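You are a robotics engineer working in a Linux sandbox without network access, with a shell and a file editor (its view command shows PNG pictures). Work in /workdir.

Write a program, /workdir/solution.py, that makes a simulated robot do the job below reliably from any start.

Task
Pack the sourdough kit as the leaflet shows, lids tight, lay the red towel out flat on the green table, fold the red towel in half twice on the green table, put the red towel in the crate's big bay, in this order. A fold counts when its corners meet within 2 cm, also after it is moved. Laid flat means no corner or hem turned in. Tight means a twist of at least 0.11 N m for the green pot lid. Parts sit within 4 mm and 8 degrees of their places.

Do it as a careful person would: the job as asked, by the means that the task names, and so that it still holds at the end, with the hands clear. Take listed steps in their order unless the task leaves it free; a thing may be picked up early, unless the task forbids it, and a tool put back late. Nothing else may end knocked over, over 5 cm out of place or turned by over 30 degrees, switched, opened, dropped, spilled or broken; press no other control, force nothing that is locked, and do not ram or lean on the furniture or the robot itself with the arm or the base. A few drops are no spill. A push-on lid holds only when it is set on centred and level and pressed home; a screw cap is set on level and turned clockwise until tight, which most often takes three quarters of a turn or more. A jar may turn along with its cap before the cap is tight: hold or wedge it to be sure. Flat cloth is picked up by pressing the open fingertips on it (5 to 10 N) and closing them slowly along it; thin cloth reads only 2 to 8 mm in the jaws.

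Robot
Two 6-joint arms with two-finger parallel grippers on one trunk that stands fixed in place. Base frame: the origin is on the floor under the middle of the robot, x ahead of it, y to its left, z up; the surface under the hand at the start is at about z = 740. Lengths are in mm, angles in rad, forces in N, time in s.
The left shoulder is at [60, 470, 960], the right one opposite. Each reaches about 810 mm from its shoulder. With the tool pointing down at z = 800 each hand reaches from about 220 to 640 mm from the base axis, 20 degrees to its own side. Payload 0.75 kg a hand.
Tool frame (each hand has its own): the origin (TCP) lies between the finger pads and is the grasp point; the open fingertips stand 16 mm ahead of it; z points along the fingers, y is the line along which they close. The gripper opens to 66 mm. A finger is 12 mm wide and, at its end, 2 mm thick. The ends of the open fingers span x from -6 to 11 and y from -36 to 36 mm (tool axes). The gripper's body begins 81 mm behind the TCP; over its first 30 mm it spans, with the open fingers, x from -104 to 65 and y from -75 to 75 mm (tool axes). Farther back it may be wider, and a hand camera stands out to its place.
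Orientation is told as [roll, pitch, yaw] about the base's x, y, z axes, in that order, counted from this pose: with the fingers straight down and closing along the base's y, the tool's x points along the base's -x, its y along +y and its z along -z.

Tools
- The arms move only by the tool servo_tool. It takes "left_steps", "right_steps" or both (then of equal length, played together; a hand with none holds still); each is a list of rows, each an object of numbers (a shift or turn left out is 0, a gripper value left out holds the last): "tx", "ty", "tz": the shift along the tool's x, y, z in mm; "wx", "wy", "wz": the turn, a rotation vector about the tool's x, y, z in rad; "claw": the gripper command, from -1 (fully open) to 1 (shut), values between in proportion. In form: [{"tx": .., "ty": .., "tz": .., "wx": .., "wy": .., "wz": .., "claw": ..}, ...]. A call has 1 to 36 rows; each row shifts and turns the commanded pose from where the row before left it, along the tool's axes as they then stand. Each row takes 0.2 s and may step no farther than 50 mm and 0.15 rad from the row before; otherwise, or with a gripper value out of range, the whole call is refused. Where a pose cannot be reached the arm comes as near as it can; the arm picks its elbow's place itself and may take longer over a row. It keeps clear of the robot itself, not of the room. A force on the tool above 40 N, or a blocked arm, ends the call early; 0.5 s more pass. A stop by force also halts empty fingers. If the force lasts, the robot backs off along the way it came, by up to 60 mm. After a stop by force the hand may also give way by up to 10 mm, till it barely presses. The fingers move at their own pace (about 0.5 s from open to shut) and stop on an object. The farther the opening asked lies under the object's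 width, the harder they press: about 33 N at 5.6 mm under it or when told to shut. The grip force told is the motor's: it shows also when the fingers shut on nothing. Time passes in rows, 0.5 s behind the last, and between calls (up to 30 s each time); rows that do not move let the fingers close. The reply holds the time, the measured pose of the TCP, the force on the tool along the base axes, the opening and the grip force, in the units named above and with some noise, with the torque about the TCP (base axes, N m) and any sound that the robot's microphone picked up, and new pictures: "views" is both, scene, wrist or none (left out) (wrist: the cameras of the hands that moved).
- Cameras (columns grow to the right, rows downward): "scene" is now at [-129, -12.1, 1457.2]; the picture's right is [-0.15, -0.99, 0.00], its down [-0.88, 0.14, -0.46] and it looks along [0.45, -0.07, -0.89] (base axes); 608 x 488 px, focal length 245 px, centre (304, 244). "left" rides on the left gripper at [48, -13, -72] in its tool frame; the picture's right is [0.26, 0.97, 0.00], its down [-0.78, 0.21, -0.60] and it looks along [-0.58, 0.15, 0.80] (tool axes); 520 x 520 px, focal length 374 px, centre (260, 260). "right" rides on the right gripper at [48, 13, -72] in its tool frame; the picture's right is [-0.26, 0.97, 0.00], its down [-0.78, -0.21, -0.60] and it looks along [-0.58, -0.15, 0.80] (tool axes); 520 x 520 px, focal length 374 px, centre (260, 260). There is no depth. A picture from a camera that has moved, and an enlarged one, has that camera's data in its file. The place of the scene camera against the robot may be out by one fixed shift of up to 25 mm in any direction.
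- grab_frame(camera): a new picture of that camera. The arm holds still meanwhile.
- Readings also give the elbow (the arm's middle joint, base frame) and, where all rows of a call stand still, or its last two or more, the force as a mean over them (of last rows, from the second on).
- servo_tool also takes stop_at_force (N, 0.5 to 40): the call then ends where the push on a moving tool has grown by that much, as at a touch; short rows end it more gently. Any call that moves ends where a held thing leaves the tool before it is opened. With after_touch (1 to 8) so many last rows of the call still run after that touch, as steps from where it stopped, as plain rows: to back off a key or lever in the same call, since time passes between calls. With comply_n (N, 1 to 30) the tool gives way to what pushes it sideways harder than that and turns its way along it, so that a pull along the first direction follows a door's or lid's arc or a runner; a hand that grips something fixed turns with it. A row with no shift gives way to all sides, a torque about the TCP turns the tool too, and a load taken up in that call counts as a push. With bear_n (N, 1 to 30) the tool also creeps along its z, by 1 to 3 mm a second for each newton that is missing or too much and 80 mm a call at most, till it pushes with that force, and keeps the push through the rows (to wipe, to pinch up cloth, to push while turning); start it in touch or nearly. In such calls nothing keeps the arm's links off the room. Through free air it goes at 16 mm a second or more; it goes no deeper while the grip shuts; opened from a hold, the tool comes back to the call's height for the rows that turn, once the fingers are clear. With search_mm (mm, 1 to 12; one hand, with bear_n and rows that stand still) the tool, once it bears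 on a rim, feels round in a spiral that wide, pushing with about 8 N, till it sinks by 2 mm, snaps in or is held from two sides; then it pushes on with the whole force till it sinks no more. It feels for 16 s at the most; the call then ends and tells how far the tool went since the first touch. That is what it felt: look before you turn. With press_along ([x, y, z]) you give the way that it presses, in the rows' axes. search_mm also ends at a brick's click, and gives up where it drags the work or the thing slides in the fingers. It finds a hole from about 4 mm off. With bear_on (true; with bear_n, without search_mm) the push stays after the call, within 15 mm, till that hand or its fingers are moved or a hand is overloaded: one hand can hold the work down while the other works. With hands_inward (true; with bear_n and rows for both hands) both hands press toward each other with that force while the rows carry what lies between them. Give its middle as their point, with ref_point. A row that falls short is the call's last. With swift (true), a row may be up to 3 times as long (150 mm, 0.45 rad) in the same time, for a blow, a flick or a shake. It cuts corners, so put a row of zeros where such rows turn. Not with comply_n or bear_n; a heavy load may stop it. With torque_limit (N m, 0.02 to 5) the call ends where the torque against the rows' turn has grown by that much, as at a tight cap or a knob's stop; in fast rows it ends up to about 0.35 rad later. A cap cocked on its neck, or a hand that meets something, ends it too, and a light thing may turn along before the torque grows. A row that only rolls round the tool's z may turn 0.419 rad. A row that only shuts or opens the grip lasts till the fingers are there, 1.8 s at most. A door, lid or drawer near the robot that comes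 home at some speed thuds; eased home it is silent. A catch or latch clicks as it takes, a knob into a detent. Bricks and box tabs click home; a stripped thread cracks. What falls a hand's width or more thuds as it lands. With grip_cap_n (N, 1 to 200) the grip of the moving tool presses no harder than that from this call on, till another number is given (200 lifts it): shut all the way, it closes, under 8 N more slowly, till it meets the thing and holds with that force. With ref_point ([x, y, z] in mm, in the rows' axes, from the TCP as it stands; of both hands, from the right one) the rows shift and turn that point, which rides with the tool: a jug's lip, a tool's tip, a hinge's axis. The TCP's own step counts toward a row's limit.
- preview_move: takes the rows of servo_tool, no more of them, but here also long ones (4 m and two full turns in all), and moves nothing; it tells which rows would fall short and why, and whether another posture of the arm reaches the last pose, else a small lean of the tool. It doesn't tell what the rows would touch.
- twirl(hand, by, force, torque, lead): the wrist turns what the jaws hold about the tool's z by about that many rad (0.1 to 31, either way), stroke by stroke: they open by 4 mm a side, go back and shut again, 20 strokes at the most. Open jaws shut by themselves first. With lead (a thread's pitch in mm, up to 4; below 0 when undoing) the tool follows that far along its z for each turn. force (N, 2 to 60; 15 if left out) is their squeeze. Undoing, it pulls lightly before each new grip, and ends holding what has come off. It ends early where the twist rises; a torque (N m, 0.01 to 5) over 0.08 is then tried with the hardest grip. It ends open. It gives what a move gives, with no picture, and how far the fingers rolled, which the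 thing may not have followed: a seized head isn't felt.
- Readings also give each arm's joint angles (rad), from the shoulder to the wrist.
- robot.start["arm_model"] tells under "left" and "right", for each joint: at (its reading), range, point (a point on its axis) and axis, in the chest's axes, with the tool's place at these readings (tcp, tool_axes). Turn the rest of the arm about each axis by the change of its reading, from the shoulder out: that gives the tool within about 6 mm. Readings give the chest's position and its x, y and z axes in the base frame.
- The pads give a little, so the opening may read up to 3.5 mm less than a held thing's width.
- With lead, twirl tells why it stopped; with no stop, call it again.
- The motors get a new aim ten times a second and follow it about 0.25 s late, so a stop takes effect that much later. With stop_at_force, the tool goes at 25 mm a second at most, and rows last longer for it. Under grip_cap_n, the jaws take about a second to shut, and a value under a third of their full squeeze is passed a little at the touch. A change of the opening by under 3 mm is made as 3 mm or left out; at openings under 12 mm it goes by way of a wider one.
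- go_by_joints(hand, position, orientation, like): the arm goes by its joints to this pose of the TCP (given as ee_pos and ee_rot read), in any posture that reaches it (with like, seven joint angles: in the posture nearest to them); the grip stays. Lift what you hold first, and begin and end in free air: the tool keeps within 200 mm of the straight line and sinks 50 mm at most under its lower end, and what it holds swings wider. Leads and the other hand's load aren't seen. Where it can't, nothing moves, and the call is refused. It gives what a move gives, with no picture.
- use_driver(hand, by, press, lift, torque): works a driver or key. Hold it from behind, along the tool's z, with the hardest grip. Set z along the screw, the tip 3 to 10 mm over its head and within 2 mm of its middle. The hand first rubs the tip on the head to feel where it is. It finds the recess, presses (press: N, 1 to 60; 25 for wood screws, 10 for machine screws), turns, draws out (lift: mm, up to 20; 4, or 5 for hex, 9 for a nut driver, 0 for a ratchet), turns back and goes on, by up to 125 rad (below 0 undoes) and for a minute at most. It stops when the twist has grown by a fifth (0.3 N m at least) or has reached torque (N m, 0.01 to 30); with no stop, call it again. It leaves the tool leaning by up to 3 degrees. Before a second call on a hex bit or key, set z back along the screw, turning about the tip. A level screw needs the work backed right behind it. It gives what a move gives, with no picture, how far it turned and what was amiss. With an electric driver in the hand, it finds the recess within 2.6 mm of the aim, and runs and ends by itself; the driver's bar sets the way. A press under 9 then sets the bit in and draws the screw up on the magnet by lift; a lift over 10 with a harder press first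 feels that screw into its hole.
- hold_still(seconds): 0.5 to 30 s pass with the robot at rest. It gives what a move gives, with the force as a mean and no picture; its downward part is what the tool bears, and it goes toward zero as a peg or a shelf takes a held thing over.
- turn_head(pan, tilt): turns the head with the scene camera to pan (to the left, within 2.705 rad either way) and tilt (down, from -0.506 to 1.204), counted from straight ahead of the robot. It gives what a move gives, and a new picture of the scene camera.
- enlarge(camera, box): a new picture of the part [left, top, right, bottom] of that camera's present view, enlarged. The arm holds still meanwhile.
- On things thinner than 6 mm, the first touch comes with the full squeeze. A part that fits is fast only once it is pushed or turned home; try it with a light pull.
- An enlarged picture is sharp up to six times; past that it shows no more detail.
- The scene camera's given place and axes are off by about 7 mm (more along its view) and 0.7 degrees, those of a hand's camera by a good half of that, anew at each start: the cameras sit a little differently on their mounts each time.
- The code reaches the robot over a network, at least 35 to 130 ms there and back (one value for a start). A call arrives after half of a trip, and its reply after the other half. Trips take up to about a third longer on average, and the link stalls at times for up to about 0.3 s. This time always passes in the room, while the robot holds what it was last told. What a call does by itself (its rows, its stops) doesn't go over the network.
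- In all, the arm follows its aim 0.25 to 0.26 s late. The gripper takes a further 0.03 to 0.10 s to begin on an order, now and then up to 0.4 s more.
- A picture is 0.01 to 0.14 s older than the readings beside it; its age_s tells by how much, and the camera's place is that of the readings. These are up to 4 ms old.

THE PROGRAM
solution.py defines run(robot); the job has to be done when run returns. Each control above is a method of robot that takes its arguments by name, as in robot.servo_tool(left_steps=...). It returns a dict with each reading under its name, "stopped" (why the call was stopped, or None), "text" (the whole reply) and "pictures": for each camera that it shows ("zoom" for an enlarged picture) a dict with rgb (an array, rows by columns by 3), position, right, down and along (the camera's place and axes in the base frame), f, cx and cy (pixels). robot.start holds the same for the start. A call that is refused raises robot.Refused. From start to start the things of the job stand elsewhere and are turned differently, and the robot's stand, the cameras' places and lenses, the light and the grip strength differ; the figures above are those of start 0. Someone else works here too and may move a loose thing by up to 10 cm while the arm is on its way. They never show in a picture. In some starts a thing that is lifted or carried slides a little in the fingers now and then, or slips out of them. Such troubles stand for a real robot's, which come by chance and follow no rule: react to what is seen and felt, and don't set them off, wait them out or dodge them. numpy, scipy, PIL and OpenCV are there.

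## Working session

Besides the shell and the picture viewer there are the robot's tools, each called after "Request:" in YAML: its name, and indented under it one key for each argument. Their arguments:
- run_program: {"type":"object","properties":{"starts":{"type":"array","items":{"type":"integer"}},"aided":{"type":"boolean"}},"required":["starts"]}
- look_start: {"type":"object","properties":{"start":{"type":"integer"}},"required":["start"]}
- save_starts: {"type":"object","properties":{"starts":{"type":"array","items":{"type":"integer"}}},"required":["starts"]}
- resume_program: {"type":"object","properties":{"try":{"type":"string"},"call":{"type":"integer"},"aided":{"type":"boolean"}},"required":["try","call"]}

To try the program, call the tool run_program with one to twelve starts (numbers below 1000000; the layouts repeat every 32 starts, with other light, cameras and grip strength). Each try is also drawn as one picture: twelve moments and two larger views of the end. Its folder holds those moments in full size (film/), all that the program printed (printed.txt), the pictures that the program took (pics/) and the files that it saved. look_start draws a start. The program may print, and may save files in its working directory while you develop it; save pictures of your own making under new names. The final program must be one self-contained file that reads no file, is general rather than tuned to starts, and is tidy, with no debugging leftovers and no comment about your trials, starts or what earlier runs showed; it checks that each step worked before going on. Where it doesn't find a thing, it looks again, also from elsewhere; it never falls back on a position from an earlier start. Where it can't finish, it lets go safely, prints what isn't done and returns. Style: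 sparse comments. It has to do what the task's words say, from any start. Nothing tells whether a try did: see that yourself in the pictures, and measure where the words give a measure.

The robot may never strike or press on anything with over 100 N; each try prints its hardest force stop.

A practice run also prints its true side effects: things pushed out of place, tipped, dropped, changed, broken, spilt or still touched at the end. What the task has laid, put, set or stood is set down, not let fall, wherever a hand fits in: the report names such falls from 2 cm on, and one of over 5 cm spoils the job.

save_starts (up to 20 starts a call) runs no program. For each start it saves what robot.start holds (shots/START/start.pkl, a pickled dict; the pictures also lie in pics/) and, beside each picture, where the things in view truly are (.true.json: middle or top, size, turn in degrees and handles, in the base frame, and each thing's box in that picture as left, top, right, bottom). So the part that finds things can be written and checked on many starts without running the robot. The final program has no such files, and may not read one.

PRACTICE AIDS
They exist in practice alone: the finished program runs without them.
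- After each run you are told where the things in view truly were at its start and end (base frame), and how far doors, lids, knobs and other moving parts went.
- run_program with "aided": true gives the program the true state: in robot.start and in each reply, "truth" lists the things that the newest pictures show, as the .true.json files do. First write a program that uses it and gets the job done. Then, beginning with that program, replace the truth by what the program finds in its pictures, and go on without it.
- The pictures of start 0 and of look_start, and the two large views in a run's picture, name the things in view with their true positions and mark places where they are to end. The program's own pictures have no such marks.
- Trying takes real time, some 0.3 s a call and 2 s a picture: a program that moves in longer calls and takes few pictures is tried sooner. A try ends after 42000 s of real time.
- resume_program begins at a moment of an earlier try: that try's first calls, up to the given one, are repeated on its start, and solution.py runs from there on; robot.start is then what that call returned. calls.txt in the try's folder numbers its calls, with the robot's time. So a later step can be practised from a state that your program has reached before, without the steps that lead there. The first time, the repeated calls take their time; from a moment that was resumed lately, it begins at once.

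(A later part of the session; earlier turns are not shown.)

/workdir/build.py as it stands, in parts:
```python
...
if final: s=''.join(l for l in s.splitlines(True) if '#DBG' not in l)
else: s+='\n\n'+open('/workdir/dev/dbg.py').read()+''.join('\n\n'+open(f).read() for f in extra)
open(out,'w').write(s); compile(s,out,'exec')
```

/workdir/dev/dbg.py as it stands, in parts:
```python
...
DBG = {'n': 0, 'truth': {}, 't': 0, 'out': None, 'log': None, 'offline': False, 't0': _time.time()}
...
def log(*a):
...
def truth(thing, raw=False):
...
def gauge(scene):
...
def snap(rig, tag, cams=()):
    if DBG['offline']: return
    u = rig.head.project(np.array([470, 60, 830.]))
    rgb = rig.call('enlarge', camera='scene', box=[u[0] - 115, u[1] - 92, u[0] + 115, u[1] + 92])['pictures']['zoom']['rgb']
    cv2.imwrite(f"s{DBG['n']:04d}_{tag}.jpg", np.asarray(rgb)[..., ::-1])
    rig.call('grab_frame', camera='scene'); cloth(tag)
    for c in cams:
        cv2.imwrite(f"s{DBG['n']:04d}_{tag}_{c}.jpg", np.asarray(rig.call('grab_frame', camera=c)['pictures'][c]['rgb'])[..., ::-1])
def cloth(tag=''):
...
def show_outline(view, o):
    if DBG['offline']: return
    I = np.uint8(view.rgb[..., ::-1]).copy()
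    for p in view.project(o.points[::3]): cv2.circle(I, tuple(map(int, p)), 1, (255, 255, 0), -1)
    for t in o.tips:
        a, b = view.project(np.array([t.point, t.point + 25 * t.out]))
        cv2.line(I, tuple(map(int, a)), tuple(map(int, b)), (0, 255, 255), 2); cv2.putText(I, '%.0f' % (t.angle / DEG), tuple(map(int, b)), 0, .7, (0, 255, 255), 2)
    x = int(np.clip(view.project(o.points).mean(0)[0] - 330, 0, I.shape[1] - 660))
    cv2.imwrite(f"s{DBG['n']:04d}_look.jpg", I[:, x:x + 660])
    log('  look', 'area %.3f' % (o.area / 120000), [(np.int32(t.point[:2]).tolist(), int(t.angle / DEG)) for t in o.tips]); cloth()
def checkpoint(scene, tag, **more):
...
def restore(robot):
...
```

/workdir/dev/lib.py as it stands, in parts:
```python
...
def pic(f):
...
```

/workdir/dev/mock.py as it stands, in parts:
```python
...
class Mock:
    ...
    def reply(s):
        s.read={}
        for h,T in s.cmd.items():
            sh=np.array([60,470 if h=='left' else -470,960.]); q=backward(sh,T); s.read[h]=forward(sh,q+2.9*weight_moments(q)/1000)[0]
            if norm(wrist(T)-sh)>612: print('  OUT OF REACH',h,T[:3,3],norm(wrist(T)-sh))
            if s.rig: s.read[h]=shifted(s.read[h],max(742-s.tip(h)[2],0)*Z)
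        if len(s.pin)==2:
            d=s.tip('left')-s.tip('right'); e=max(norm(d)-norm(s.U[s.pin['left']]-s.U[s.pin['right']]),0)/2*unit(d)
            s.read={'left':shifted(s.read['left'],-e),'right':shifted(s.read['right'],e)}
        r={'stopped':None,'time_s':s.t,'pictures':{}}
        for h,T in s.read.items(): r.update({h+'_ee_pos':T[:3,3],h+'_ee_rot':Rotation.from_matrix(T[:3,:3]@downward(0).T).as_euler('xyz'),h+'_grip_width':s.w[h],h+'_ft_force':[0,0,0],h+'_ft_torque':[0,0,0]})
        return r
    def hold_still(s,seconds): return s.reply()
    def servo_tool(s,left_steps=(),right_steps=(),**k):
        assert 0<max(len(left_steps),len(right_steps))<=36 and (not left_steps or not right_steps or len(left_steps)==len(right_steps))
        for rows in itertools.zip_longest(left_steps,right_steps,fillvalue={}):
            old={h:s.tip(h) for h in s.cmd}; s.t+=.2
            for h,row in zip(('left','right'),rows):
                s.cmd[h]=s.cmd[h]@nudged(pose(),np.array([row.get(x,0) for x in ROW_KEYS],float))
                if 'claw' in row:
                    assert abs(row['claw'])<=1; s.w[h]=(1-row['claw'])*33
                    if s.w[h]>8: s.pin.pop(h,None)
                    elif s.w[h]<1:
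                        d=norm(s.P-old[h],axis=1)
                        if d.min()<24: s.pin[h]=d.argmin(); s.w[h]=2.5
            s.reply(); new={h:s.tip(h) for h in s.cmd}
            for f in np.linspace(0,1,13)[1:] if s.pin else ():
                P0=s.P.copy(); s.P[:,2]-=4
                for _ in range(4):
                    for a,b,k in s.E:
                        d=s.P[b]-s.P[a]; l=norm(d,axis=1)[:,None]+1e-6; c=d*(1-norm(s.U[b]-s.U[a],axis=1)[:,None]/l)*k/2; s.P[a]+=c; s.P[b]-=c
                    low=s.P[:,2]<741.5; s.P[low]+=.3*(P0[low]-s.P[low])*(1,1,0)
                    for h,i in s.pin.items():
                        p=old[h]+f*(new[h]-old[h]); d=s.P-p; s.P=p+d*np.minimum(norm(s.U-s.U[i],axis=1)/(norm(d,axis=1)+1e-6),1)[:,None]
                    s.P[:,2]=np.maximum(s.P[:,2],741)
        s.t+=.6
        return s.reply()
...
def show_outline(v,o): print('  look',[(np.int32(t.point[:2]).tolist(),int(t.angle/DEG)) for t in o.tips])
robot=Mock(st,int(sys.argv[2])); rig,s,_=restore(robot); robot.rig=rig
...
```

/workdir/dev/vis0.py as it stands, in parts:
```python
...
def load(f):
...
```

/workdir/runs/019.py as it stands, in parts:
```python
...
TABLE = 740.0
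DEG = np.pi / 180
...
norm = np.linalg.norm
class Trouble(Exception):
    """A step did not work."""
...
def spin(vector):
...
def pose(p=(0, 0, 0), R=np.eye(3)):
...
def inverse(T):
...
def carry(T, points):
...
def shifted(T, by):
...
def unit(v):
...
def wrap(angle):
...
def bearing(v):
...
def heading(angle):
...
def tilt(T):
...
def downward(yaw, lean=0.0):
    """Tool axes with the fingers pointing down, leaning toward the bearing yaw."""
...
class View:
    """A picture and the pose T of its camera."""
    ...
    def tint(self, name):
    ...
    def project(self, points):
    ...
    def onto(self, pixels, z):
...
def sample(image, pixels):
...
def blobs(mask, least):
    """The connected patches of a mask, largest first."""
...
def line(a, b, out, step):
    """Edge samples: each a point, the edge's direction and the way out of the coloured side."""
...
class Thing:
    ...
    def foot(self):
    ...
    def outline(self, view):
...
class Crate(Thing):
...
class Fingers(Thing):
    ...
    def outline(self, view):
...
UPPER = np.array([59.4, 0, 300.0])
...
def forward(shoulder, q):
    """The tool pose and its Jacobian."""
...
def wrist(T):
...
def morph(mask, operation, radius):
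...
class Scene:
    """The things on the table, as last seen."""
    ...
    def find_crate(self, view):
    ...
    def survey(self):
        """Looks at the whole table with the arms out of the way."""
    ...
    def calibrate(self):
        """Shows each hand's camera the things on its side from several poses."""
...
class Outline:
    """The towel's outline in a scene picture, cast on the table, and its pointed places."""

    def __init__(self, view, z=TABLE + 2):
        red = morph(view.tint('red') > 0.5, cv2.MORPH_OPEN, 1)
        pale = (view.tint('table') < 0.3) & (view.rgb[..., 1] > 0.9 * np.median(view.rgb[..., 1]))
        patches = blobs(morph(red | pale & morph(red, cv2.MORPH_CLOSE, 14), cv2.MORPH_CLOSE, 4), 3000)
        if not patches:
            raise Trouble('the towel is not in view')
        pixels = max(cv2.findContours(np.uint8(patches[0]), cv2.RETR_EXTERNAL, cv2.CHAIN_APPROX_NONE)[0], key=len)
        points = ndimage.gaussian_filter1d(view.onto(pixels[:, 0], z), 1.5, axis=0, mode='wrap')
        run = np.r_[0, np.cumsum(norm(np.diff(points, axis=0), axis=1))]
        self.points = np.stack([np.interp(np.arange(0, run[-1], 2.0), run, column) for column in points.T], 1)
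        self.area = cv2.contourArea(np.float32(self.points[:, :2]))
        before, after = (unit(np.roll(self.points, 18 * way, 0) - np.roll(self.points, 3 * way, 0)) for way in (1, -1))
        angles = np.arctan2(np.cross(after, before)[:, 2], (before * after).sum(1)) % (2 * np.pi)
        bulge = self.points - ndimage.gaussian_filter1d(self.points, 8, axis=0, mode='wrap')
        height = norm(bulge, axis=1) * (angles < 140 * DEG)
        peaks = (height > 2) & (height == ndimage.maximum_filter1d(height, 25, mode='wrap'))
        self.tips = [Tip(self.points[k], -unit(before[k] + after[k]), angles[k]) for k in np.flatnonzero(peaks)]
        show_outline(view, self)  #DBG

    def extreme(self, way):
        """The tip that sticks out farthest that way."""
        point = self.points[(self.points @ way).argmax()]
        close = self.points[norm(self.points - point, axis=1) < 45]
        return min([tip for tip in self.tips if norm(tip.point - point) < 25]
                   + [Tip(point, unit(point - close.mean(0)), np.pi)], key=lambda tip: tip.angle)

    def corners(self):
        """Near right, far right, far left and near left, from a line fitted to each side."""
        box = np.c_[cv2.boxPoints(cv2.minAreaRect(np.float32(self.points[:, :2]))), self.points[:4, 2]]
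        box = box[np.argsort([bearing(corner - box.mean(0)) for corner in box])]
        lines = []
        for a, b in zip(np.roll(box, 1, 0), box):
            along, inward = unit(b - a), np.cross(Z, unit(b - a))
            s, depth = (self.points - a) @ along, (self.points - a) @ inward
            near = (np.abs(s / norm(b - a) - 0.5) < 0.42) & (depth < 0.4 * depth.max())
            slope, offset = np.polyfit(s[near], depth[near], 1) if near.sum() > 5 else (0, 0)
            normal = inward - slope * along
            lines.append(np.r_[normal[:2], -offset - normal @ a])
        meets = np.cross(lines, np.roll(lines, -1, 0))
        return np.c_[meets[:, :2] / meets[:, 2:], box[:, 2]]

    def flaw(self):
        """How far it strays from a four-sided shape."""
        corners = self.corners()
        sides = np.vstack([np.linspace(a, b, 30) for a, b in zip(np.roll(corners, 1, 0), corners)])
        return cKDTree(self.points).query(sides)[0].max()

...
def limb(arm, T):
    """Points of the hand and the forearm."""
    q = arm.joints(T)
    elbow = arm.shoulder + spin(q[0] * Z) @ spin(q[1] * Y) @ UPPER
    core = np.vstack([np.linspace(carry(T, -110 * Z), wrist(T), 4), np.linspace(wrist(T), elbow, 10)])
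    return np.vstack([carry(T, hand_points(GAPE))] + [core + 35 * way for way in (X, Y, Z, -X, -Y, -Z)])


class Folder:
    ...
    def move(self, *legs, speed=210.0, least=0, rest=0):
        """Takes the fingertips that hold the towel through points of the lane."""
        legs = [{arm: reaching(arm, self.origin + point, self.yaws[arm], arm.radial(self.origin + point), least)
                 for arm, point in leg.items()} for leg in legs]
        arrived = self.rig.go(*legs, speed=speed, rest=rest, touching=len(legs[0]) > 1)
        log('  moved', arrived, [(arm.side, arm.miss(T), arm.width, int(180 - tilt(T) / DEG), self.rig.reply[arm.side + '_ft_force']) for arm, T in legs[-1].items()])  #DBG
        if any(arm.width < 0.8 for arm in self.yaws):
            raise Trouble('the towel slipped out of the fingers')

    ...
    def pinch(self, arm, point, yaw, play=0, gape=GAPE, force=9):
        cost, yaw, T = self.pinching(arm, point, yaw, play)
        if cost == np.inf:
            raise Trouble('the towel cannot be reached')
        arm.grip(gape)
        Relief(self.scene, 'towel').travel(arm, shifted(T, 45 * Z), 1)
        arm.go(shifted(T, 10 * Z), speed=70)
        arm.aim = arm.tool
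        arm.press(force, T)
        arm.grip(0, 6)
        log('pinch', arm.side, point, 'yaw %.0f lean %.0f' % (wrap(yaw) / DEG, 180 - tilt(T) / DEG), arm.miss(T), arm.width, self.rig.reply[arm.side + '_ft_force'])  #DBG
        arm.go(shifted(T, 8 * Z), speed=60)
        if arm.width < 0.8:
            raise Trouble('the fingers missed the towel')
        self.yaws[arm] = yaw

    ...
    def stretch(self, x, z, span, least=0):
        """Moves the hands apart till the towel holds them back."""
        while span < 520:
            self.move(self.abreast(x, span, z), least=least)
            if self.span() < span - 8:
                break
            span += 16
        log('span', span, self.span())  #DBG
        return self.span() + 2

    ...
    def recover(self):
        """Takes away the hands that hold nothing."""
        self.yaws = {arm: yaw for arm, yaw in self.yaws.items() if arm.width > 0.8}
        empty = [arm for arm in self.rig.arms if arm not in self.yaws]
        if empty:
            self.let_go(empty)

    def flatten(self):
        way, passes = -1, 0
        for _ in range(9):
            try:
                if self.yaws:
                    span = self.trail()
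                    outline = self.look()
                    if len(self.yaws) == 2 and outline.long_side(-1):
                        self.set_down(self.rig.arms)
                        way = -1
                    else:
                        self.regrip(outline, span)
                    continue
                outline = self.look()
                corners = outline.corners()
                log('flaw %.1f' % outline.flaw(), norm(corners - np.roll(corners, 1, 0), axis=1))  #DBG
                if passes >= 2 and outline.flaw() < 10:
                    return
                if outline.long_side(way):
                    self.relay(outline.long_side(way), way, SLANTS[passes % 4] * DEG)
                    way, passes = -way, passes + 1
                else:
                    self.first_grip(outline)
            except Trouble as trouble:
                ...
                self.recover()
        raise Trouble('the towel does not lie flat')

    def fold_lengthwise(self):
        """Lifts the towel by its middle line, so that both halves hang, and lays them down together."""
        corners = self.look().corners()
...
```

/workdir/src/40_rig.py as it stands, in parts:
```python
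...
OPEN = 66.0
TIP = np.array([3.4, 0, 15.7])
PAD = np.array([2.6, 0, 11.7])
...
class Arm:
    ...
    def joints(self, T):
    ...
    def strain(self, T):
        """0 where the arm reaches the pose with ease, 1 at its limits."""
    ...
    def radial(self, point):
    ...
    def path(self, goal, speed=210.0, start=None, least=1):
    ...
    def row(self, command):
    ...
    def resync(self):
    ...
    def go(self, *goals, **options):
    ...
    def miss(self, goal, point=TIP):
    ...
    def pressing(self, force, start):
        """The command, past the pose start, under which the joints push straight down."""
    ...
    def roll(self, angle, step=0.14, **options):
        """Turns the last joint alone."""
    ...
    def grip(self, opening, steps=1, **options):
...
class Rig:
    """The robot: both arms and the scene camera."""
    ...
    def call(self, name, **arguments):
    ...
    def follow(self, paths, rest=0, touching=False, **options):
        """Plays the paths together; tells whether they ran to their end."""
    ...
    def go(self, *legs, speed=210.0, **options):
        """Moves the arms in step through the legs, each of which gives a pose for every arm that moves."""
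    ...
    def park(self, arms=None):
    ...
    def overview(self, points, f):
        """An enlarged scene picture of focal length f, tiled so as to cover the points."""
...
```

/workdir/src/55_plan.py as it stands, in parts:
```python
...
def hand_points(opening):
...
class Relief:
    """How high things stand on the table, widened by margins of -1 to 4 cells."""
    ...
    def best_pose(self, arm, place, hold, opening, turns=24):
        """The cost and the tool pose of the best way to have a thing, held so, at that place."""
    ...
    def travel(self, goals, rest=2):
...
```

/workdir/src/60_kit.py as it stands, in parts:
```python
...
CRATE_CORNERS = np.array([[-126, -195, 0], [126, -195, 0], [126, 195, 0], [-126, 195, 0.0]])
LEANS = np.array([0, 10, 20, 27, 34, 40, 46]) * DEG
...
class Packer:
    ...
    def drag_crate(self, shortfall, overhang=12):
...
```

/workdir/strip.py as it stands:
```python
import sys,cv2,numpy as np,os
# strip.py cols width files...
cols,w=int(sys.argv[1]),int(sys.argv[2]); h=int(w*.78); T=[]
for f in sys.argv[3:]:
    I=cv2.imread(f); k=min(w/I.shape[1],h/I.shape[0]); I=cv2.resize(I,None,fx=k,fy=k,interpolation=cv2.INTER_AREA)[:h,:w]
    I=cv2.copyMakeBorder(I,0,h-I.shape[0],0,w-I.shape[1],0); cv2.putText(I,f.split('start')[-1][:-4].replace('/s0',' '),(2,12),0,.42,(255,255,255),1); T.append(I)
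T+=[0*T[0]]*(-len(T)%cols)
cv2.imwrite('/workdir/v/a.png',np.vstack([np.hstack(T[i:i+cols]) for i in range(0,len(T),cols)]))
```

```bash
cd /workdir && cat > src/70_towel.py <<'E'
# ---------------------------------------------------------------- the towel

LONG, SHORT = 390.0, 350.0
GAPE = 50.0
Tip = collections.namedtuple('Tip', 'point out angle hem')
Grasp = collections.namedtuple('Grasp', 'point way play')  # the fingers close along way, give or take play degrees


class Outline:
    """The towel's outline in a scene picture, cast on the table, and its pointed places."""

    def __init__(self, view, z=TABLE + 2):
        red = morph(view.tint('red') > 0.5, cv2.MORPH_OPEN, 1)
        pale = (view.tint('table') < 0.3) & (view.rgb[..., 1] > 0.9 * np.median(view.rgb[..., 1]))
        self.view, self.stripes = view, np.float32(pale & ~red & morph(red, cv2.MORPH_CLOSE, 14))
        patches = blobs(morph(red | (self.stripes > 0), cv2.MORPH_CLOSE, 4), 3000)
        if not patches:
            raise Trouble('the towel is not in view')
        pixels = max(cv2.findContours(np.uint8(patches[0]), cv2.RETR_EXTERNAL, cv2.CHAIN_APPROX_NONE)[0], key=len)
        points = ndimage.gaussian_filter1d(view.onto(pixels[:, 0], z), 1.5, axis=0, mode='wrap')
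        run = np.r_[0, np.cumsum(norm(np.diff(points, axis=0), axis=1))]
        self.points = np.stack([np.interp(np.arange(0, run[-1], 2.0), run, column) for column in points.T], 1)
        self.area = cv2.contourArea(np.float32(self.points[:, :2])) / (LONG * SHORT)
        before, after = (unit(np.roll(self.points, 18 * way, 0) - np.roll(self.points, 3 * way, 0)) for way in (1, -1))
        angles = np.arctan2(np.cross(after, before)[:, 2], (before * after).sum(1)) % (2 * np.pi)
        bulge = self.points - ndimage.gaussian_filter1d(self.points, 8, axis=0, mode='wrap')
        height = norm(bulge, axis=1) * (angles < 140 * DEG)
        peaks = (height > 2) & (height == ndimage.maximum_filter1d(height, 25, mode='wrap'))
        self.tips = [self.tip(k, -unit(before[k] + after[k]), angles[k]) for k in np.flatnonzero(peaks)]
        show_outline(view, self)  #DBG

    def tip(self, k, out, angle):
        """The stripes run beside the long hem, so they end in the other edge of a true corner."""
        before, after = (sample(self.stripes, self.view.project(np.roll(self.points, -k, 0)[way * np.arange(4, 23)] - 9 * out)).mean()
                         for way in (-1, 1))
        is_corner = abs(before - after) > 0.15 and 60 * DEG < angle < 125 * DEG
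        return Tip(self.points[k] + 1.5 * out, out, angle, spin(np.sign(before - after) * 135 * DEG * Z) @ out if is_corner else None)

    def extreme(self, way):
        """The tip that sticks out farthest that way."""
        point = self.points[(self.points @ way).argmax()]
        close = self.points[norm(self.points - point, axis=1) < 45]
        return min([tip for tip in self.tips if norm(tip.point - point) < 25]
                   + [Tip(point, unit(point - close.mean(0)), np.pi, None)], key=lambda tip: tip.angle)

    def corners(self):
        """Near right, far right, far left and near left, from a line fitted to each side."""
        box = np.c_[cv2.boxPoints(cv2.minAreaRect(np.float32(self.points[:, :2]))), self.points[:4, 2]]
        box = box[np.argsort([bearing(corner - box.mean(0)) for corner in box])]
        lines = []
        for a, b in zip(np.roll(box, 1, 0), box):
            along, inward = unit(b - a), np.cross(Z, unit(b - a))
            s, depth = (self.points - a) @ along, (self.points - a) @ inward
            near = (np.abs(s / norm(b - a) - 0.5) < 0.4) & (depth < 0.4 * depth.max())
            slope, offset = np.polyfit(s[near], depth[near], 1) if near.sum() > 5 else (0, 0)
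            normal = inward - slope * along
            lines.append(np.r_[normal[:2], -offset - normal @ a])
        meets = np.cross(lines, np.roll(lines, -1, 0))
        return np.c_[meets[:, :2] / meets[:, 2:], box[:, 2]]

    def sides(self):
        """The lengths of the near, right, far and left side."""
        corners = self.corners()
        return norm(corners - np.roll(corners, 1, 0), axis=1)

    def flaw(self):
        """How far it strays from a four-sided shape."""
        corners = self.corners()
        sides = np.vstack([np.linspace(a, b, 30) for a, b in zip(np.roll(corners, 1, 0), corners)])
        return cKDTree(self.points).query(sides)[0].max()

    def near_corners(self):
        return [self.extreme(unit([-1, side, 0])) for side in (1, -1)]

    def shows_long_hem(self):
        """Whether a whole long hem faces the robot."""
        a, b = self.near_corners()
        hem = np.linspace(a.point, b.point, 20)
        return (0.91 * LONG < a.point[1] - b.point[1] < 1.05 * LONG and max(a.angle, b.angle) < 120 * DEG
                and cKDTree(self.points).query(hem)[0].max() < 30)

    def is_flat(self):
        return self.flaw() < 10 and np.abs(self.sides() - (LONG, SHORT, LONG, SHORT)).max() < 16


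def corner_grasp(point, hem, side, slant=90, play=20):
    """A pinch with the outer fingertip just inside a corner, closing at that slant to the long hem."""
    c, s = np.cos(slant * DEG), np.sin(slant * DEG)
    way = c * hem + s * side
    return Grasp(point + (5 + 9 * s) * hem + (5 + 5 * c) * side + GAPE / 2 * way, way, play)


def tip_grasp(tip):
    if tip.hem is None:
        return Grasp(tip.point - (GAPE / 2 + 10) * tip.out, -tip.out, 40 if tip.angle < 75 * DEG else 90)
    return corner_grasp(tip.point, tip.hem, -np.sqrt(2) * tip.out - tip.hem, 80)


def reaching(arm, point, yaw, toward, least=0):
    """The tool pose with the fingertips at the point, leaning toward that bearing by as nearly least degrees as it can."""
    options = []
    for lean in sorted(range(0, 85, 3), key=lambda lean: abs(lean - least)):
        R = spin(lean * DEG * np.cross(heading(toward), Z)) @ downward(yaw)
        T = pose(point - R @ TIP, R)
        options.append((arm.strain(T), T))
        if options[-1][0] < 0.6:
            break
    return min(options, key=first)[1]


def limb(arm, T):
    """Points of the hand and the forearm."""
    q = arm.joints(T)
    elbow = arm.shoulder + spin(q[0] * Z) @ spin(q[1] * Y) @ UPPER
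    core = np.vstack([np.linspace(carry(T, -110 * Z), wrist(T), 4), np.linspace(wrist(T), elbow, 10)])
    return np.vstack([carry(T, hand_points(GAPE))] + [core + 35 * way for way in (X, Y, Z, -X, -Y, -Z)])


class Folder:
    """Works in a lane of the table to the left of the crate; the origin is the middle of the flat towel's near hem."""

    def __init__(self, rig, scene):
        self.rig, self.scene = rig, scene
        self.origin = np.array([max(scene.table.foot[0] - 342, 268),
                                max(carry(scene.crate.T, CRATE_CORNERS)[:, 1].max() + 245, 30), TABLE])
        self.yaws = {}  # of the hands that hold the towel, the latest last

    def look(self, height=2):
        return Outline(self.rig.overview(self.origin + [[-25, -400, 0], [-25, 400, 0], [480, 0, 0]], 1040), TABLE + height)

    def place(self, arm):
        return carry(arm.tool, TIP) - self.origin

    def span(self):
        places = [self.place(arm) for arm in self.yaws]
        return norm(places[0] - places[-1])

    def abreast(self, x, span, z):
        return {arm: np.array([x, arm.sign * span / 2, z]) for arm in self.yaws}

    def move(self, *legs, speed=210.0, least=0, rest=0):
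        """Takes the fingertips that hold the towel through points of the lane."""
        legs = [{arm: reaching(arm, self.origin + point, self.yaws[arm], arm.radial(self.origin + point), least)
                 for arm, point in leg.items()} for leg in legs]
        arrived = self.rig.go(*legs, speed=speed, rest=rest, touching=len(legs[0]) > 1)
        log('  moved', arrived, [(arm.side, arm.miss(T), arm.width, int(180 - tilt(T) / DEG), self.rig.reply[arm.side + '_ft_force']) for arm, T in legs[-1].items()])  #DBG
        if not arrived:
            self.jaws(self.yaws, [0])
        if any(arm.width < 0.8 for arm in self.yaws):
            raise Trouble('the towel slipped out of the fingers')

    def jaws(self, arms, widths, shifts=None):
        """Takes the fingers through the widths, while the hands shift evenly."""
        rows = {arm.side + '_steps': [{**(arm.row(shifted(arm.command, shifts[arm] / len(widths))) if shifts else {}),
                                       'claw': float(1 - 2 * width / OPEN)} for width in widths] for arm in arms}
        if self.rig.call('servo_tool', **rows)['stopped']:
            for arm in arms:
                arm.resync()

    def pinching(self, arm, grasp, relief):
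        """The cost, the yaw and the tool pose of the best way to make that pinch."""
        others = [cKDTree(limb(other, other.tool)) for other in self.yaws if other is not arm]
        options = []
        for half, off in itertools.product((-90, 90), range(-grasp.play, grasp.play + 1, 10)):
            yaw = bearing(grasp.way) + (half + off) * DEG
            for least in (0, 15, 27):
                T = reaching(arm, grasp.point, yaw, yaw, least)
                cost = relief.cost(arm, T, hand_points(GAPE), 45) / 3 + abs(off) + (180 - tilt(T) / DEG) / 2
                if cost < np.inf and all(other.query(limb(arm, T))[0].min() > 20 for other in others):
                    options.append((cost + 15 * abs(wrap(yaw - arm.radial(grasp.point))), yaw, T))
                    break
        return min(options, key=first, default=(np.inf, None, None))

    def bear(self, poses, force):
        self.rig.follow({arm: arm.path(shifted(T, 10 * Z), 90) + arm.path(arm.pressing(force, T), 70, shifted(T, 10 * Z))
                         for arm, T in poses.items()}, touching=True)

    def pinch(self, plan, from_edge=True, height=2):
        """Pinches the towel where plan(outline) says. At an edge the inner fingertip stays and the outer one gathers."""
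        relief = Relief(self.scene, 'towel')
        for gape in (GAPE, GAPE + 8, OPEN):
            yaws, poses, ways = {}, {}, {}
            for arm, grasp in plan(self.look(height)).items():
                point = grasp.point * (1, 1, 0) + (TABLE + 2) * Z + from_edge * (gape - GAPE) * 0.7 * grasp.way
                cost, yaws[arm], poses[arm] = self.pinching(arm, grasp._replace(point=point), relief)
                if cost == np.inf:
                    raise Trouble('the towel cannot be reached')
                ways[arm] = poses[arm][:3, 1] * np.sign(poses[arm][:3, 1] @ grasp.way)
            if any(abs(arm.width - gape) > 2 for arm in poses):
                self.jaws(poses, [gape])
            Relief(self.scene, 'towel').travel({arm: shifted(T, 40 * Z) for arm, T in poses.items()}, 0)
            self.bear(poses, 9)
            self.jaws(poses, np.linspace(gape, 0, 7)[1:], {arm: from_edge * gape / 2 * way for arm, way in ways.items()})
            self.rig.go({arm: shifted(T, from_edge * gape / 2 * ways[arm] + 12 * Z) for arm, T in poses.items()}, speed=50)
            if any(arm.width > 4 for arm in poses):
                self.jaws(poses, [0])
            for arm, T in poses.items(): log('pinch', arm.side, carry(T, TIP), 'yaw %.0f lean %.0f' % (wrap(yaws[arm]) / DEG, 180 - tilt(T) / DEG), arm.miss(T), arm.width, gape)  #DBG
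            self.yaws.update(yaws)
            if all(arm.width > 0.8 for arm in poses):
                return ways
            self.smooth_out(ways, from_edge)
        raise Trouble('the fingers miss the towel')

    def smooth_out(self, ways, from_edge=True):
        """Opens the fingers while they bear on the table, which spreads the pleat out again."""
        self.bear({arm: shifted(arm.tool, (2 - self.place(arm)[2]) * Z) for arm in ways}, 6)
        self.jaws(ways, np.linspace(12, GAPE, 6), {arm: -from_edge * (GAPE / 2 + 6) * way for arm, way in ways.items()})
        self.withdraw(ways, 20 * Z, 50 * Z)

    def let_go(self, arms):
        """Lowers these hands to the table, unless they are empty, and opens them there."""
        high = {arm: self.place(arm) * (1, 1, 0) + 15 * Z for arm in arms if arm in self.yaws and self.place(arm)[2] > 30}
        if high:
            self.move(high)
        self.jaws(arms, [GAPE])
        self.withdraw(arms, 60 * Z)

    def withdraw(self, arms, *steps):
        for arm in arms:
            self.yaws.pop(arm, None)
        self.rig.go(*[{arm: shifted(arm.tool, step) for arm in arms} for step in steps], speed=130)
        self.rig.park(arms)

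    def stretch(self, x, z, span):
        """Moves the hands apart till the towel holds them back."""
        while span < 520:
            self.move(self.abreast(x, span, z))
            if self.span() < span - 8:
                break
            span += 16
        log('span', span, self.span())  #DBG
        return self.span() + 2

    def trail(self):
        """Lets the towel hang and lays it down with its lowest part toward the robot."""
        alone = len(self.yaws) == 1
        span, height = (140, 540) if alone else (self.span(), 420)
        self.move({arm: self.place(arm) * (1, 1, 0) + (max(self.place(a)[2] for a in self.yaws) + 60) * Z for arm in self.yaws}, least=20)
        self.yaws = {arm: -arm.sign * 50 * DEG for arm in self.yaws}
        if not alone:
            span = self.stretch(180, height, max(span, 200))
        length = np.interp(span, (140, 240, 350, 430, 490), (470, 380, 305, 255, 225))
        legs = [self.abreast(x, span, max(length + z, 15)) for x, z in ((120, 70), (-25, 40), (-15, 10), (135, -70), (315, -290))]
        if alone:
            for leg, aside in zip(legs, (70, 0, 0, 40, 130)):
                for arm, point in leg.items():
                    point[1] = arm.sign * aside - self.origin[1]
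        self.move(*legs[:2], rest=3)
        self.move(*legs[2:], speed=160, least=24)

    def first_grip(self, outline):
        if outline.area > 0.6:
            return {arm: tip_grasp(tip) for arm, tip in zip(self.rig.arms, outline.near_corners())}
        relief = Relief(self.scene, 'towel')
        tips = sorted(outline.tips, key=lambda tip: tip.angle)[:3] + [outline.extreme(way) for way in (Y, -Y)]
        _, arm, tip = min(((self.pinching(arm, tip_grasp(tip), relief)[0] / 3 + tip.angle / DEG + 30 * (tip.hem is None)
                            + 100 * (tip.point[0] < 265), arm, tip) for arm in self.rig.arms for tip in tips), key=first)
        return {arm: tip_grasp(tip)}

    def regrip(self):
        """The free hand, or the one with the older grip, takes the trailing corner on its side."""
        arm = next(arm for arm in self.rig.arms if arm is not list(self.yaws)[-1])
        if arm in self.yaws:
            self.let_go([arm])
        self.pinch(lambda outline: {arm: tip_grasp(outline.extreme(unit([-1, 0.45 * arm.sign, 0])))})

    def spread(self, slant):
        """Lifts the towel by its near hem and draws it over the table toward the robot."""
        def plan(outline):
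            a, b = (tip.point for tip in outline.near_corners())
            return {arm: corner_grasp(corner, arm.sign * unit(b - a), np.cross(unit(a - b), Z), slant, 0)
                    for arm, corner in zip(self.rig.arms, (a, b))}

        ways = self.pinch(plan)
        turn = np.pi / 2 - bearing(self.place(self.rig.left) - self.place(self.rig.right))
        self.yaws = {arm: yaw + turn for arm, yaw in self.yaws.items()}
        inset = 5 + 5 * np.cos(slant * DEG) + GAPE * np.sin(slant * DEG)
        span, length = self.span(), SHORT - inset
        self.move({arm: self.place(arm) + (30, 0, 80) for arm in self.yaws}, self.abreast(220, span, length + 40))
        span = self.stretch(220, length + 40, span + 12)
        self.move(self.abreast(SHORT + 25, span, length + 25), rest=3)
        self.move(*[self.abreast(x, span, z) for x, z in ((SHORT + 20, length), (SHORT - 90, length - 75), (inset + 25, 40), (inset, 14))], speed=160)
        self.smooth_out({arm: spin(turn * Z) @ way for arm, way in ways.items()})

    def recover(self):
        """Takes away the hands that hold nothing."""
        self.yaws = {arm: yaw for arm, yaw in self.yaws.items() if arm.width > 0.8}
        empty = [arm for arm in self.rig.arms if arm not in self.yaws]
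        if empty:
            self.let_go(empty)

    def flatten(self):
        for _ in range(ROUNDS):
            try:
                if not self.yaws:
                    self.pinch(self.first_grip)
                self.trail()
                if len(self.yaws) < 2 or not self.look().shows_long_hem():
                    self.regrip()
                    continue
                self.let_go(self.rig.arms)
                self.spread(next_slant())
                if self.look().is_flat():
                    return
            except Trouble as trouble:
                log('TROUBLE', trouble)  #DBG
                self.recover()
        raise Trouble('the towel does not lie flat')

    def lay(self, ends, way, length, floor=0):
        """Lays down what hangs that long from the hands, which go that way to the ends."""
        legs = [{arm: end - back * way + (floor + z) * Z for arm, end in ends.items()}
                for back, z in ((length + 50, length + 45), (length + 45, length + 8), (length - 60, length - 60), (22, 26), (0, 14))]
        self.move(legs[0], rest=3, speed=150)
        self.move(*legs[1:], speed=140)

    def slip_off(self, way):
        """Opens the fingers a little and goes on that way, so that the pleat falls forward."""
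        arms = list(self.yaws)
        self.jaws(arms, (14, 24))
        self.withdraw(arms, 14 * way + 6 * Z, 30 * way + 45 * Z)

    def fold_lengthwise(self):
        """Lifts the towel by its middle line, so that both halves hang, and lays them down together."""
        def plan(outline):
            c = outline.corners()
            ends, way = (c[2:].mean(0), c[:2].mean(0)), unit(c[1] + c[2] - c[0] - c[3])
            return {arm: Grasp(end + 18 * unit(c.mean(0) - end) + OFFSETS[0] * way, way, 0) for arm, end in zip(self.rig.arms, ends)}

        self.pinch(plan, False)
        self.yaws = {arm: -arm.sign * np.pi / 2 for arm in self.yaws}
        span, length = self.span() + 4, (SHORT - GAPE) / 2
        self.move({arm: self.place(arm) + 100 * Z for arm in self.yaws}, self.abreast(SHORT / 2, span, length + 45), speed=150)
        span = self.stretch(SHORT / 2, length + 45, span + 10)
        self.lay(self.abreast(50, span, 0), -X, length)
        again(self, self.abreast(50, span, 0), -X, length)  #DBG
        self.slip_off(-X)

    def fold_across(self):
        arm, length = self.rig.left, (LONG - GAPE) / 2

        def plan(outline):
            c = outline.corners()
            way = unit(c[2] + c[3] - c[0] - c[1])
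            return {arm: Grasp(c.mean(0) + OFFSETS[1] * way, way, 0)}

        way = -self.pinch(plan, False, 5)[arm]
        spot = self.place(arm) * (1, 1, 0)
        self.move({arm: spot + (length + 60) * Z}, speed=150)
        end = {arm: spot + (spot[1] + self.origin[1] + 10) * way}
        self.lay(end, way, length + 10)
        again(self, end, way, length + 10)  #DBG
        self.slip_off(way)

    def stow(self):
        """Lifts the folded towel by its last fold and lays it into the bay."""
        arm, crate, length = self.rig.right, self.scene.crate, LONG / 2 - GAPE - 5

        def plan(outline):
            c = outline.corners()
            way = unit(c[2] + c[3] - c[0] - c[1])
            return {arm: Grasp(c[:2].mean(0) + (GAPE / 2 + OFFSETS[2]) * way, way, 0)}

        behind = self.pinch(plan, height=8)[arm]
        turn, relief, options = self.yaws[arm] - bearing(-behind), Relief(self.scene, 'towel'), []
        for way in np.array([X, -X, Y, -Y]) @ crate.T[:3, :3].T:
            end = carry(crate.T, Crate.BAY) + (length - LONG / 4) * way
            T = reaching(arm, end + 14 * Z, bearing(way) + turn, arm.radial(end))
            start = reaching(arm, end + (length + 45) * (Z - way), bearing(way) + turn, arm.radial(end - (length + 45) * way))
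            options.append((relief.cost(arm, T, hand_points(24)) + 40 * arm.strain(start) ** 3 + 180 - tilt(T) / DEG
                            + 50 * max(way @ crate.T[:3, 1], 0), way, end))
        cost, way, end = min(options, key=first)
        log('stow', cost, way, end)  #DBG
        self.move({arm: self.place(arm) + (length + 110) * Z}, speed=150)
        snap(self.rig, 'carry')  #DBG
        self.yaws[arm] = bearing(way) + turn
        end = end - self.origin
        self.move({arm: end + (length + 110) * Z - (length + 10) * way}, rest=3, speed=150)
        self.move(*[{arm: end - back * way + z * Z} for back, z in ((length + 10, length + 20), (length - 75, length - 50), (18, 34), (0, 20))], speed=120)
        snap(self.rig, 'bay', ['right'])  #DBG
        self.slip_off(way)
E
cat > dev/x3.py <<'E'
def dump(rig, s):
    spots = {a: [np.array([x, a.sign * y, 0]) for x in (-40, 25, 90) for y in (90, 155, 220)] + [np.array([90, a.sign * 30, 0])] * 3 for a in rig.arms}
    for part in s.parts + [s.rest]:
        if part.T is None or part.foot[1] > 440: continue
        relief = Relief(s, part); opening = min(part.width + 24, OPEN); best = (np.inf, None, None)
        for arm in rig.arms:
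            for lean in LEANS:
                R = downward(0, lean); hold = inverse(pose(max(part.height - 18, 9 if part.is_round else 13) * Z - R @ PAD, R))
                c, T = relief.best_pose(arm, part.T, hold, opening, 24 if part.is_round else 2)
                best = min(best, (c + 40 * lean, arm, T), key=first)
        c, arm, T = best
        if T is None: log('cannot dump', part.name); continue
        rig.park([a for a in rig.arms if a is not arm])
        arm.grip(opening)
        try:
            Relief(s).travel({arm: shifted(T, 40 * Z)}, 0); arm.go(T, speed=90); arm.grip(0)
            P = spots[arm].pop(0) + (836 + T[2, 3] - part.foot[2]) * Z; part.T = None
            G = pose(P, downward(arm.radial(P)))
            arm.go(shifted(T, 180 * Z), shifted(G, 80 * Z), G, speed=240); arm.grip(min(arm.width + 14, OPEN)); arm.go(shifted(G, 80 * Z))
        except Trouble as e: log('dump', e)
    rig.park()
def crowding(C): return max(carry(C, CRATE_CORNERS)[:, 1].max() + 165, 0) + max(norm((carry(C, Crate.BAY) - (60, -470, 0))[:2]) - 590, 0)
def prepare(robot):
    rig = Rig(robot); s = Scene(rig)
    s.survey(); gauge(s)
    s.calibrate()
    p = Packer(rig, s)
    dump(rig, s)
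    for _ in range(3):
        if crowding(s.crate.T) < 35: break
        try: p.drag_crate(crowding, 85)
        except Trouble as e: log('TROUBLE', e); p.let_go()
        rig.park(); s.find_crate(s.overview()); truth(s.crate)
    checkpoint(s, 'clear')
    return rig, s
ROUNDS = 11
def next_slant():
    SLANTS.append(SLANTS.pop(0)); log('SLANT', SLANTS[-1]); checkpoint(SCENE, 'hem'); return SLANTS[-1]
def again(f, ends, way, length):
    snap(f.rig, 'laidA')
    f.move({a: e - 60 * way + (length + 45) * Z for a, e in ends.items()}, {a: e - (length + 15) * way + (length + 30) * Z for a, e in ends.items()}, rest=4, speed=150)
    snap(f.rig, 'hung')
    f.move(*[{a: e - b * way + z * Z for a, e in ends.items()} for b, z in ((length + 12, length + 5), (length - 35, length - 30), (15, 26), (0, 14))], speed=90)
    snap(f.rig, 'laidB')
def towel(rig, s):
    global SLANTS, OFFSETS, SCENE
    k = int(s.crate.foot[0] * 10); SCENE = s
    SLANTS = list(np.roll([0, 90, 45], k % 3)); OFFSETS = 0, 0, (-8, 6)[k % 2]
    f = Folder(rig, s); log('origin', f.origin, SLANTS, OFFSETS)
    try:
        f.flatten(); checkpoint(s, 'flat')
        f.fold_lengthwise(); checkpoint(s, 'fold1')
        f.fold_across(); checkpoint(s, 'fold2')
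        f.stow(); Outline(rig.overview(carry(s.crate.T, CRATE_CORNERS), 1040), TABLE + 12); truth(s.crate)
    except Trouble as e: log('TROUBLE', e)
def run(robot):
    towel(*(restore(robot)[:2] if 'STATE' in globals() else prepare(robot)))
E
python3 - <<'E'
p='/workdir/dev/dbg.py'; s=open(p).read()
s=s.replace("""(0, 255, 255), 2)
    x = int""","""(0, 255, 255), 2)
        if t.hem is not None: cv2.line(I, tuple(map(int, a)), tuple(map(int, view.project(t.point + 45 * t.hem))), (255, 0, 0), 3)
    I = cv2.copyMakeBorder(I, 0, 0, 0, max(660 - I.shape[1], 0), 0)
    x = int""")
s=s.replace("""log('  look', 'area %.3f' % (o.area / 120000), [(np.int32(t.point[:2]).tolist(), int(t.angle / DEG)) for t in o.tips]); cloth()""",
"""log('  look', 'area %.3f flaw %.1f' % (o.area, o.flaw()), o.sides(), np.int32(o.corners()[:, :2]).tolist(), [(np.int32(t.point[:2]).tolist(), int(t.angle / DEG)) for t in o.tips]); cloth()
    _pickle.dump((cv2.imencode('.png', np.uint8(view.rgb + .5))[1], view.T, view.f, view.centre + .5, DBG['truth'].get('red towel'), DBG.get('gauge')), open(f"v{DBG['n']:04d}.pkl", 'wb'))""")
s=s.replace("    rig.call('grab_frame', camera='scene'); cloth(tag)\n","    cloth(tag)\n")
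open(p,'w').write(s)
E
sed -i 's/^def show_outline(v,o).*/def show_outline(v,o): print("  look %.2f %.0f"%(o.area,o.flaw()),o.sides(),[(np.int32(t.point[:2]).tolist(),int(t.angle\/DEG)) for t in o.tips])\nif len(sys.argv)>3: Outline.is_flat=lambda s:True/' dev/mock.py
time python3 dev/mock.py runs/015_start22/ck_0095_clear.pkl 0 1 2>&1 | grep -v "moved True" | cut -c1-200 | tail -50
```

```text
  look 0.72 6 [333.26 292.6  334.2  294.06] [([595, 199], 76), ([285, 201], 67), ([284, -141], 68), ([593, -139], 75)]
  look 0.72 6 [333.93 291.32 333.75 290.84] [([590, 187], 88), ([293, 200], 68), ([290, -150], 67), ([593, -146], 78)]
pinch left [317.23 174.43 742.  ] yaw -138 lean 0 [ 22.81 -25.61  23.95] 2.5 50.0
span 461.76809235717155 443.91153101162314
  look 0.56 68 [174.43 255.03 533.48 290.16] [([583, 252], 97), ([346, 76], 136), ([342, 17], 137), ([562, -211], 91), ([596, -175], 127)]
  look 0.56 66 [376.86 381.85  24.07 383.37] [([613, 235], 123), ([549, 292], 102), ([344, 41], 95), ([582, -189], 97), ([609, -171], 112)]
pinch right [379.64  42.29 742.  ] yaw 91 lean 3 [30.1   7.53 32.53] 2.5 50.0
span 369.5874546704817 351.33525328258014
  look 0.66 41 [295.64 255.98 353.78 316.62] [([583, 205], 89), ([305, 197], 95), ([314, -80], 136), ([332, -102], 113), ([585, -145], 87)]
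  look 0.65 22 [272.35 289.16 345.24 300.79] [([605, 164], 101), ([546, 187], 136), ([308, 186], 92), ([317, -83], 134), ([332, -109], 105), ([584, -154], 95)]
pinch left [332.16 160.74 742.  ] yaw -139 lean 0 [ 22.63 -25.79  24.82] 2.5 50.0
span 465.6828322895805 447.5887990290989
  look 0.59 117 [159.35 260.01 564.79 327.32] [([594, 241], 114), ([508, 279], 124), ([345, 65], 139), ([325, 17], 82), ([562, -210], 84), ([592, -183], 134)]
  look 0.57 102 [141.74 287.7  574.45 316.65] [([605, 251], 120), ([517, 290], 108), ([337, 82], 89), ([351, 24], 115), ([552, -190], 94), ([605, -159], 120)]
pinch right [385.14  32.79 742.  ] yaw 103 lean 0 [27.64 10.03 23.64] 2.5 50.0
span 341.79935646124875 331.646426631811
  look 0.73 20 [323.2  295.28 355.66 305.97] [([594, 199], 77), ([307, 230], 92), ([289, -90], 87), ([584, -158], 110)]
  look 0.76 27 [335.38 351.03 316.   300.47] [([598, 182], 71), ([318, 227], 90), ([259, -85], 91), ([590, -165], 105)]
pinch left [337.06 197.9  742.  ] yaw 31 lean 0 [ 19.55 -27.88  23.75] 2.5 50.0
span 482.82131329786125 463.56154468810746
  look 0.61 84 [181.46 263.66 569.7  306.42] [([541, 301], 90), ([337, 19], 130), ([563, -218], 89), ([592, -202], 110)]
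  look 0.60 56 [387.44 307.29 118.18 389.05] [([542, 309], 91), ([326, 44], 81), ([576, -196], 94), ([608, -169], 127)]
pinch right [360.44  38.02 742.  ] yaw 79 lean 0 [29.58  2.58 31.76] 2.5 50.0
span 348.220109659184 335.71532454679084
  look 0.81 34 [356.08 275.24 392.48 302.95] [([579, 224], 112), ([285, 224], 90), ([292, -156], 89), ([589, -139], 84)]
  look 0.82 40 [338.73 278.81 411.76 298.47] [([586, 238], 91), ([296, 220], 90), ([292, -163], 90), ([588, -147], 83), ([608, 23], 139)]
pinch left [322.57 197.24 742.  ] yaw -131 lean 0 [ 25.16 -23.25  23.37] 2.5 50.0
span 478.3521994352006 465.1898523949575
  look 0.56 32 [159.46 273.3  531.1  271.08] [([594, 283], 65), ([332, -1], 90), ([559, -220], 86)]
  look 0.59 74 [183.51 300.03 548.63 258.76] [([590, 297], 86), ([342, 105], 86), ([360, -16], 90), ([548, -191], 89), ([621, -145], 93)]
pinch right [394.38  -7.61 742.  ] yaw 105 lean 0 [29.97 13.66 30.99] 2.5 50.0
span 357.1538049447827 335.79467620521734
  look 0.73 19 [358.86 289.1  326.32 290.07] [([591, 198], 76), ([291, 220], 91), ([293, -141], 91), ([589, -138], 80)]
SLANT 0
  look 0.73 19 [358.86 289.1  326.32 290.07] [([591, 198], 76), ([291, 220], 91), ([293, -141], 91), ([589, -138], 80)]
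pinch left [301.62 190.24 742.  ] yaw 0 lean 0 [  4.97 -25.42  20.11] 2.5 50.0
pinch right [ 303.   -111.16  742.  ] yaw 0 lean 0 [ 4.82 26.39 21.31] 2.5 50.0
span 261.5935386200807 252.47591069966685
  look 0.61 22 [310.   258.95 286.03 297.88] [([557, 170], 112), ([269, 182], 90), ([274, -124], 92), ([524, -121], 108), ([556, 116], 135)]
  look 0.61 22 [310.   258.95 286.03 297.88] [([557, 170], 112), ([269, 182], 90), ([274, -124], 92), ([524, -121], 108), ([556, 116], 135)]
pinch left [407.53 166.17 742.  ] yaw -86 lean 0 [ 6.75 -6.28 26.49] 2.5 50.0
pinch right [399.87 -95.   742.  ] yaw 94 lean 0 [ 6.18  6.79 27.26] 2.5 50.0
span 326.2387798697806 307.98472659917985
  look 0.34 39 [272.31 159.44 368.47 140.07] [([454, 214], 91), ([310, 210], 94), ([310, -124], 99), ([423, -133], 135), ([455, -108], 111)]
pinch left [379.97  52.52 742.  ] yaw 0 lean 0 [ 5.39 -7.2  29.77] 2.5 50.0
  look 0.20 46 [266.34 117.53 154.07 153.59] [([470, 97], 114), ([432, 215], 88), ([336, 199], 124), ([320, 173], 139), ([312, 28], 139), ([367, -39], 90)]
pinch right [380.65   7.56 742.  ] yaw -2 lean 0 [ 5.61 32.32 31.3 ] 2.5 50.0
stow 4.538904685203818 [ 1. -0. -0.] [ 564.24 -561.02  745.  ]
  look 0.21 44 [182.91 116.01 216.12 125.3 ] [([485, -355], 93), ([381, -328], 98), ([346, -363], 114), ([389, -589], 94), ([572, -566], 63)]
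time 454.79999999998836
real	0m27.470s
user	0m27.413s
sys	0m0.218s
```

```bash
cd /workdir && ls runs/019_start8/pics | grep png | tr '\n' ' ' | cut -c1-1500; cat runs/019_start8/pics/$(ls runs/019_start8/pics | grep zoom.json | tail -1)
```

```text
000_left.png 000_right.png 000_scene.png 002_scene.png 004_scene.png 005_zoom.png 006_zoom.png 007_zoom.png 008_zoom.png 009_zoom.png 010_zoom.png 013_left.png 014_right.png 016_left.png 017_right.png 020_left.png 021_right.png 023_left.png 024_right.png 109_zoom.png 110_zoom.png 121_zoom.png 122_scene.png 123_zoom.png 124_zoom.png 127_zoom.png 128_zoom.png 146_zoom.png 147_scene.png 148_zoom.png 149_zoom.png 152_zoom.png 153_zoom.png 160_zoom.png 161_zoom.png 174_zoom.png 175_scene.png 176_zoom.png 177_zoom.png 180_zoom.png 181_zoom.png 188_zoom.png 189_zoom.png 206_zoom.png 207_scene.png 208_zoom.png 209_zoom.png 212_zoom.png 213_zoom.png 220_zoom.png 221_zoom.png 232_zoom.png 233_scene.png 234_zoom.png 235_zoom.png 238_zoom.png 239_zoom.png 247_zoom.png 248_zoom.png 268_zoom.png 269_scene.png 270_zoom.png 271_zoom.png 274_zoom.png 275_zoom.png 293_zoom.png 294_scene.png 295_zoom.png 296_zoom.png 299_zoom.png 300_zoom.png 306_zoom.png 307_zoom.png 
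{"position": [-107.0, 0.2, 1478.9], "right": [0.0011, -1.0, 0.0], "down": [-0.7521, -0.0009, -0.659], "along": [0.659, 0.0007, -0.7521], "f": 1040.1, "cx": 128.9, "cy": 190.6, "age_s": 0.108}
```

```bash
cd /workdir && cat > dev/t22.py <<'E'
exec(open('/workdir/dev/lib.py').read())
os.makedirs('/tmp/o',exist_ok=True); os.system('rm -f /tmp/o/*'); os.chdir('/tmp/o')
log=lambda *a:None
n=0
for d in sys.argv[1:]:
    st=pickle.load(open(glob.glob(f'/workdir/runs/{d}/ck_*clear.pkl')[0],'rb'))
    F=[f for f in sorted(glob.glob(f'/workdir/runs/{d}/pics/*zoom.png')) if abs(json.load(open(f[:-4]+'.json'))['f']-1040)<2]
    for a,b in zip(F[::2],F[1::2]):
        A,B=pic(a),pic(b); v=View(np.hstack([A['rgb'],B['rgb']]),st['head'][0],A['f'],(A['cx'],A['cy']))
        try: o=Outline(v)
        except Trouble: continue
        if o.points[:,0].min()>480: continue
        n+=1; DBG['n']=n; DBG['offline']=False; show_outline(v,o); DBG['offline']=True
        print(n,o.shows_long_hem(),end='; ')
E
python3 dev/t22.py 019_start{1,2,4,10,22,0}; python3 strip.py 6 330 $(ls /tmp/o/s*.jpg | awk 'NR%2==1' | head -36)
```

```text
1 False; 2 False; 3 False; 4 False; 5 False; 6 False; 7 False; 8 False; 9 False; 10 False; 11 False; 12 False; 13 False; 14 False; 15 False; 16 False; 17 False; 18 False; 19 False; 20 False; 21 False; 22 False; 23 False; 24 False; 25 False; 26 False; 27 False; 28 False; 29 False; 30 False; 31 False; 32 False; 33 False; 34 False; 35 False; 36 False; 37 False; 38 False; 39 False; 40 False; 41 False; 42 False; 43 False; 44 False; 45 False; 46 False; 47 False; 48 False; 49 False; 50 False; 51 False; 52 False; 53 False; 54 False; 55 False; 56 False; 57 False; 58 False; 59 False; 60 False; 61 False; 62 False; 63 False; 64 False; 65 False; 66 False; 67 False; 68 False; 69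 False; 70 False; 71 False; 72 False; 73 False; 
```

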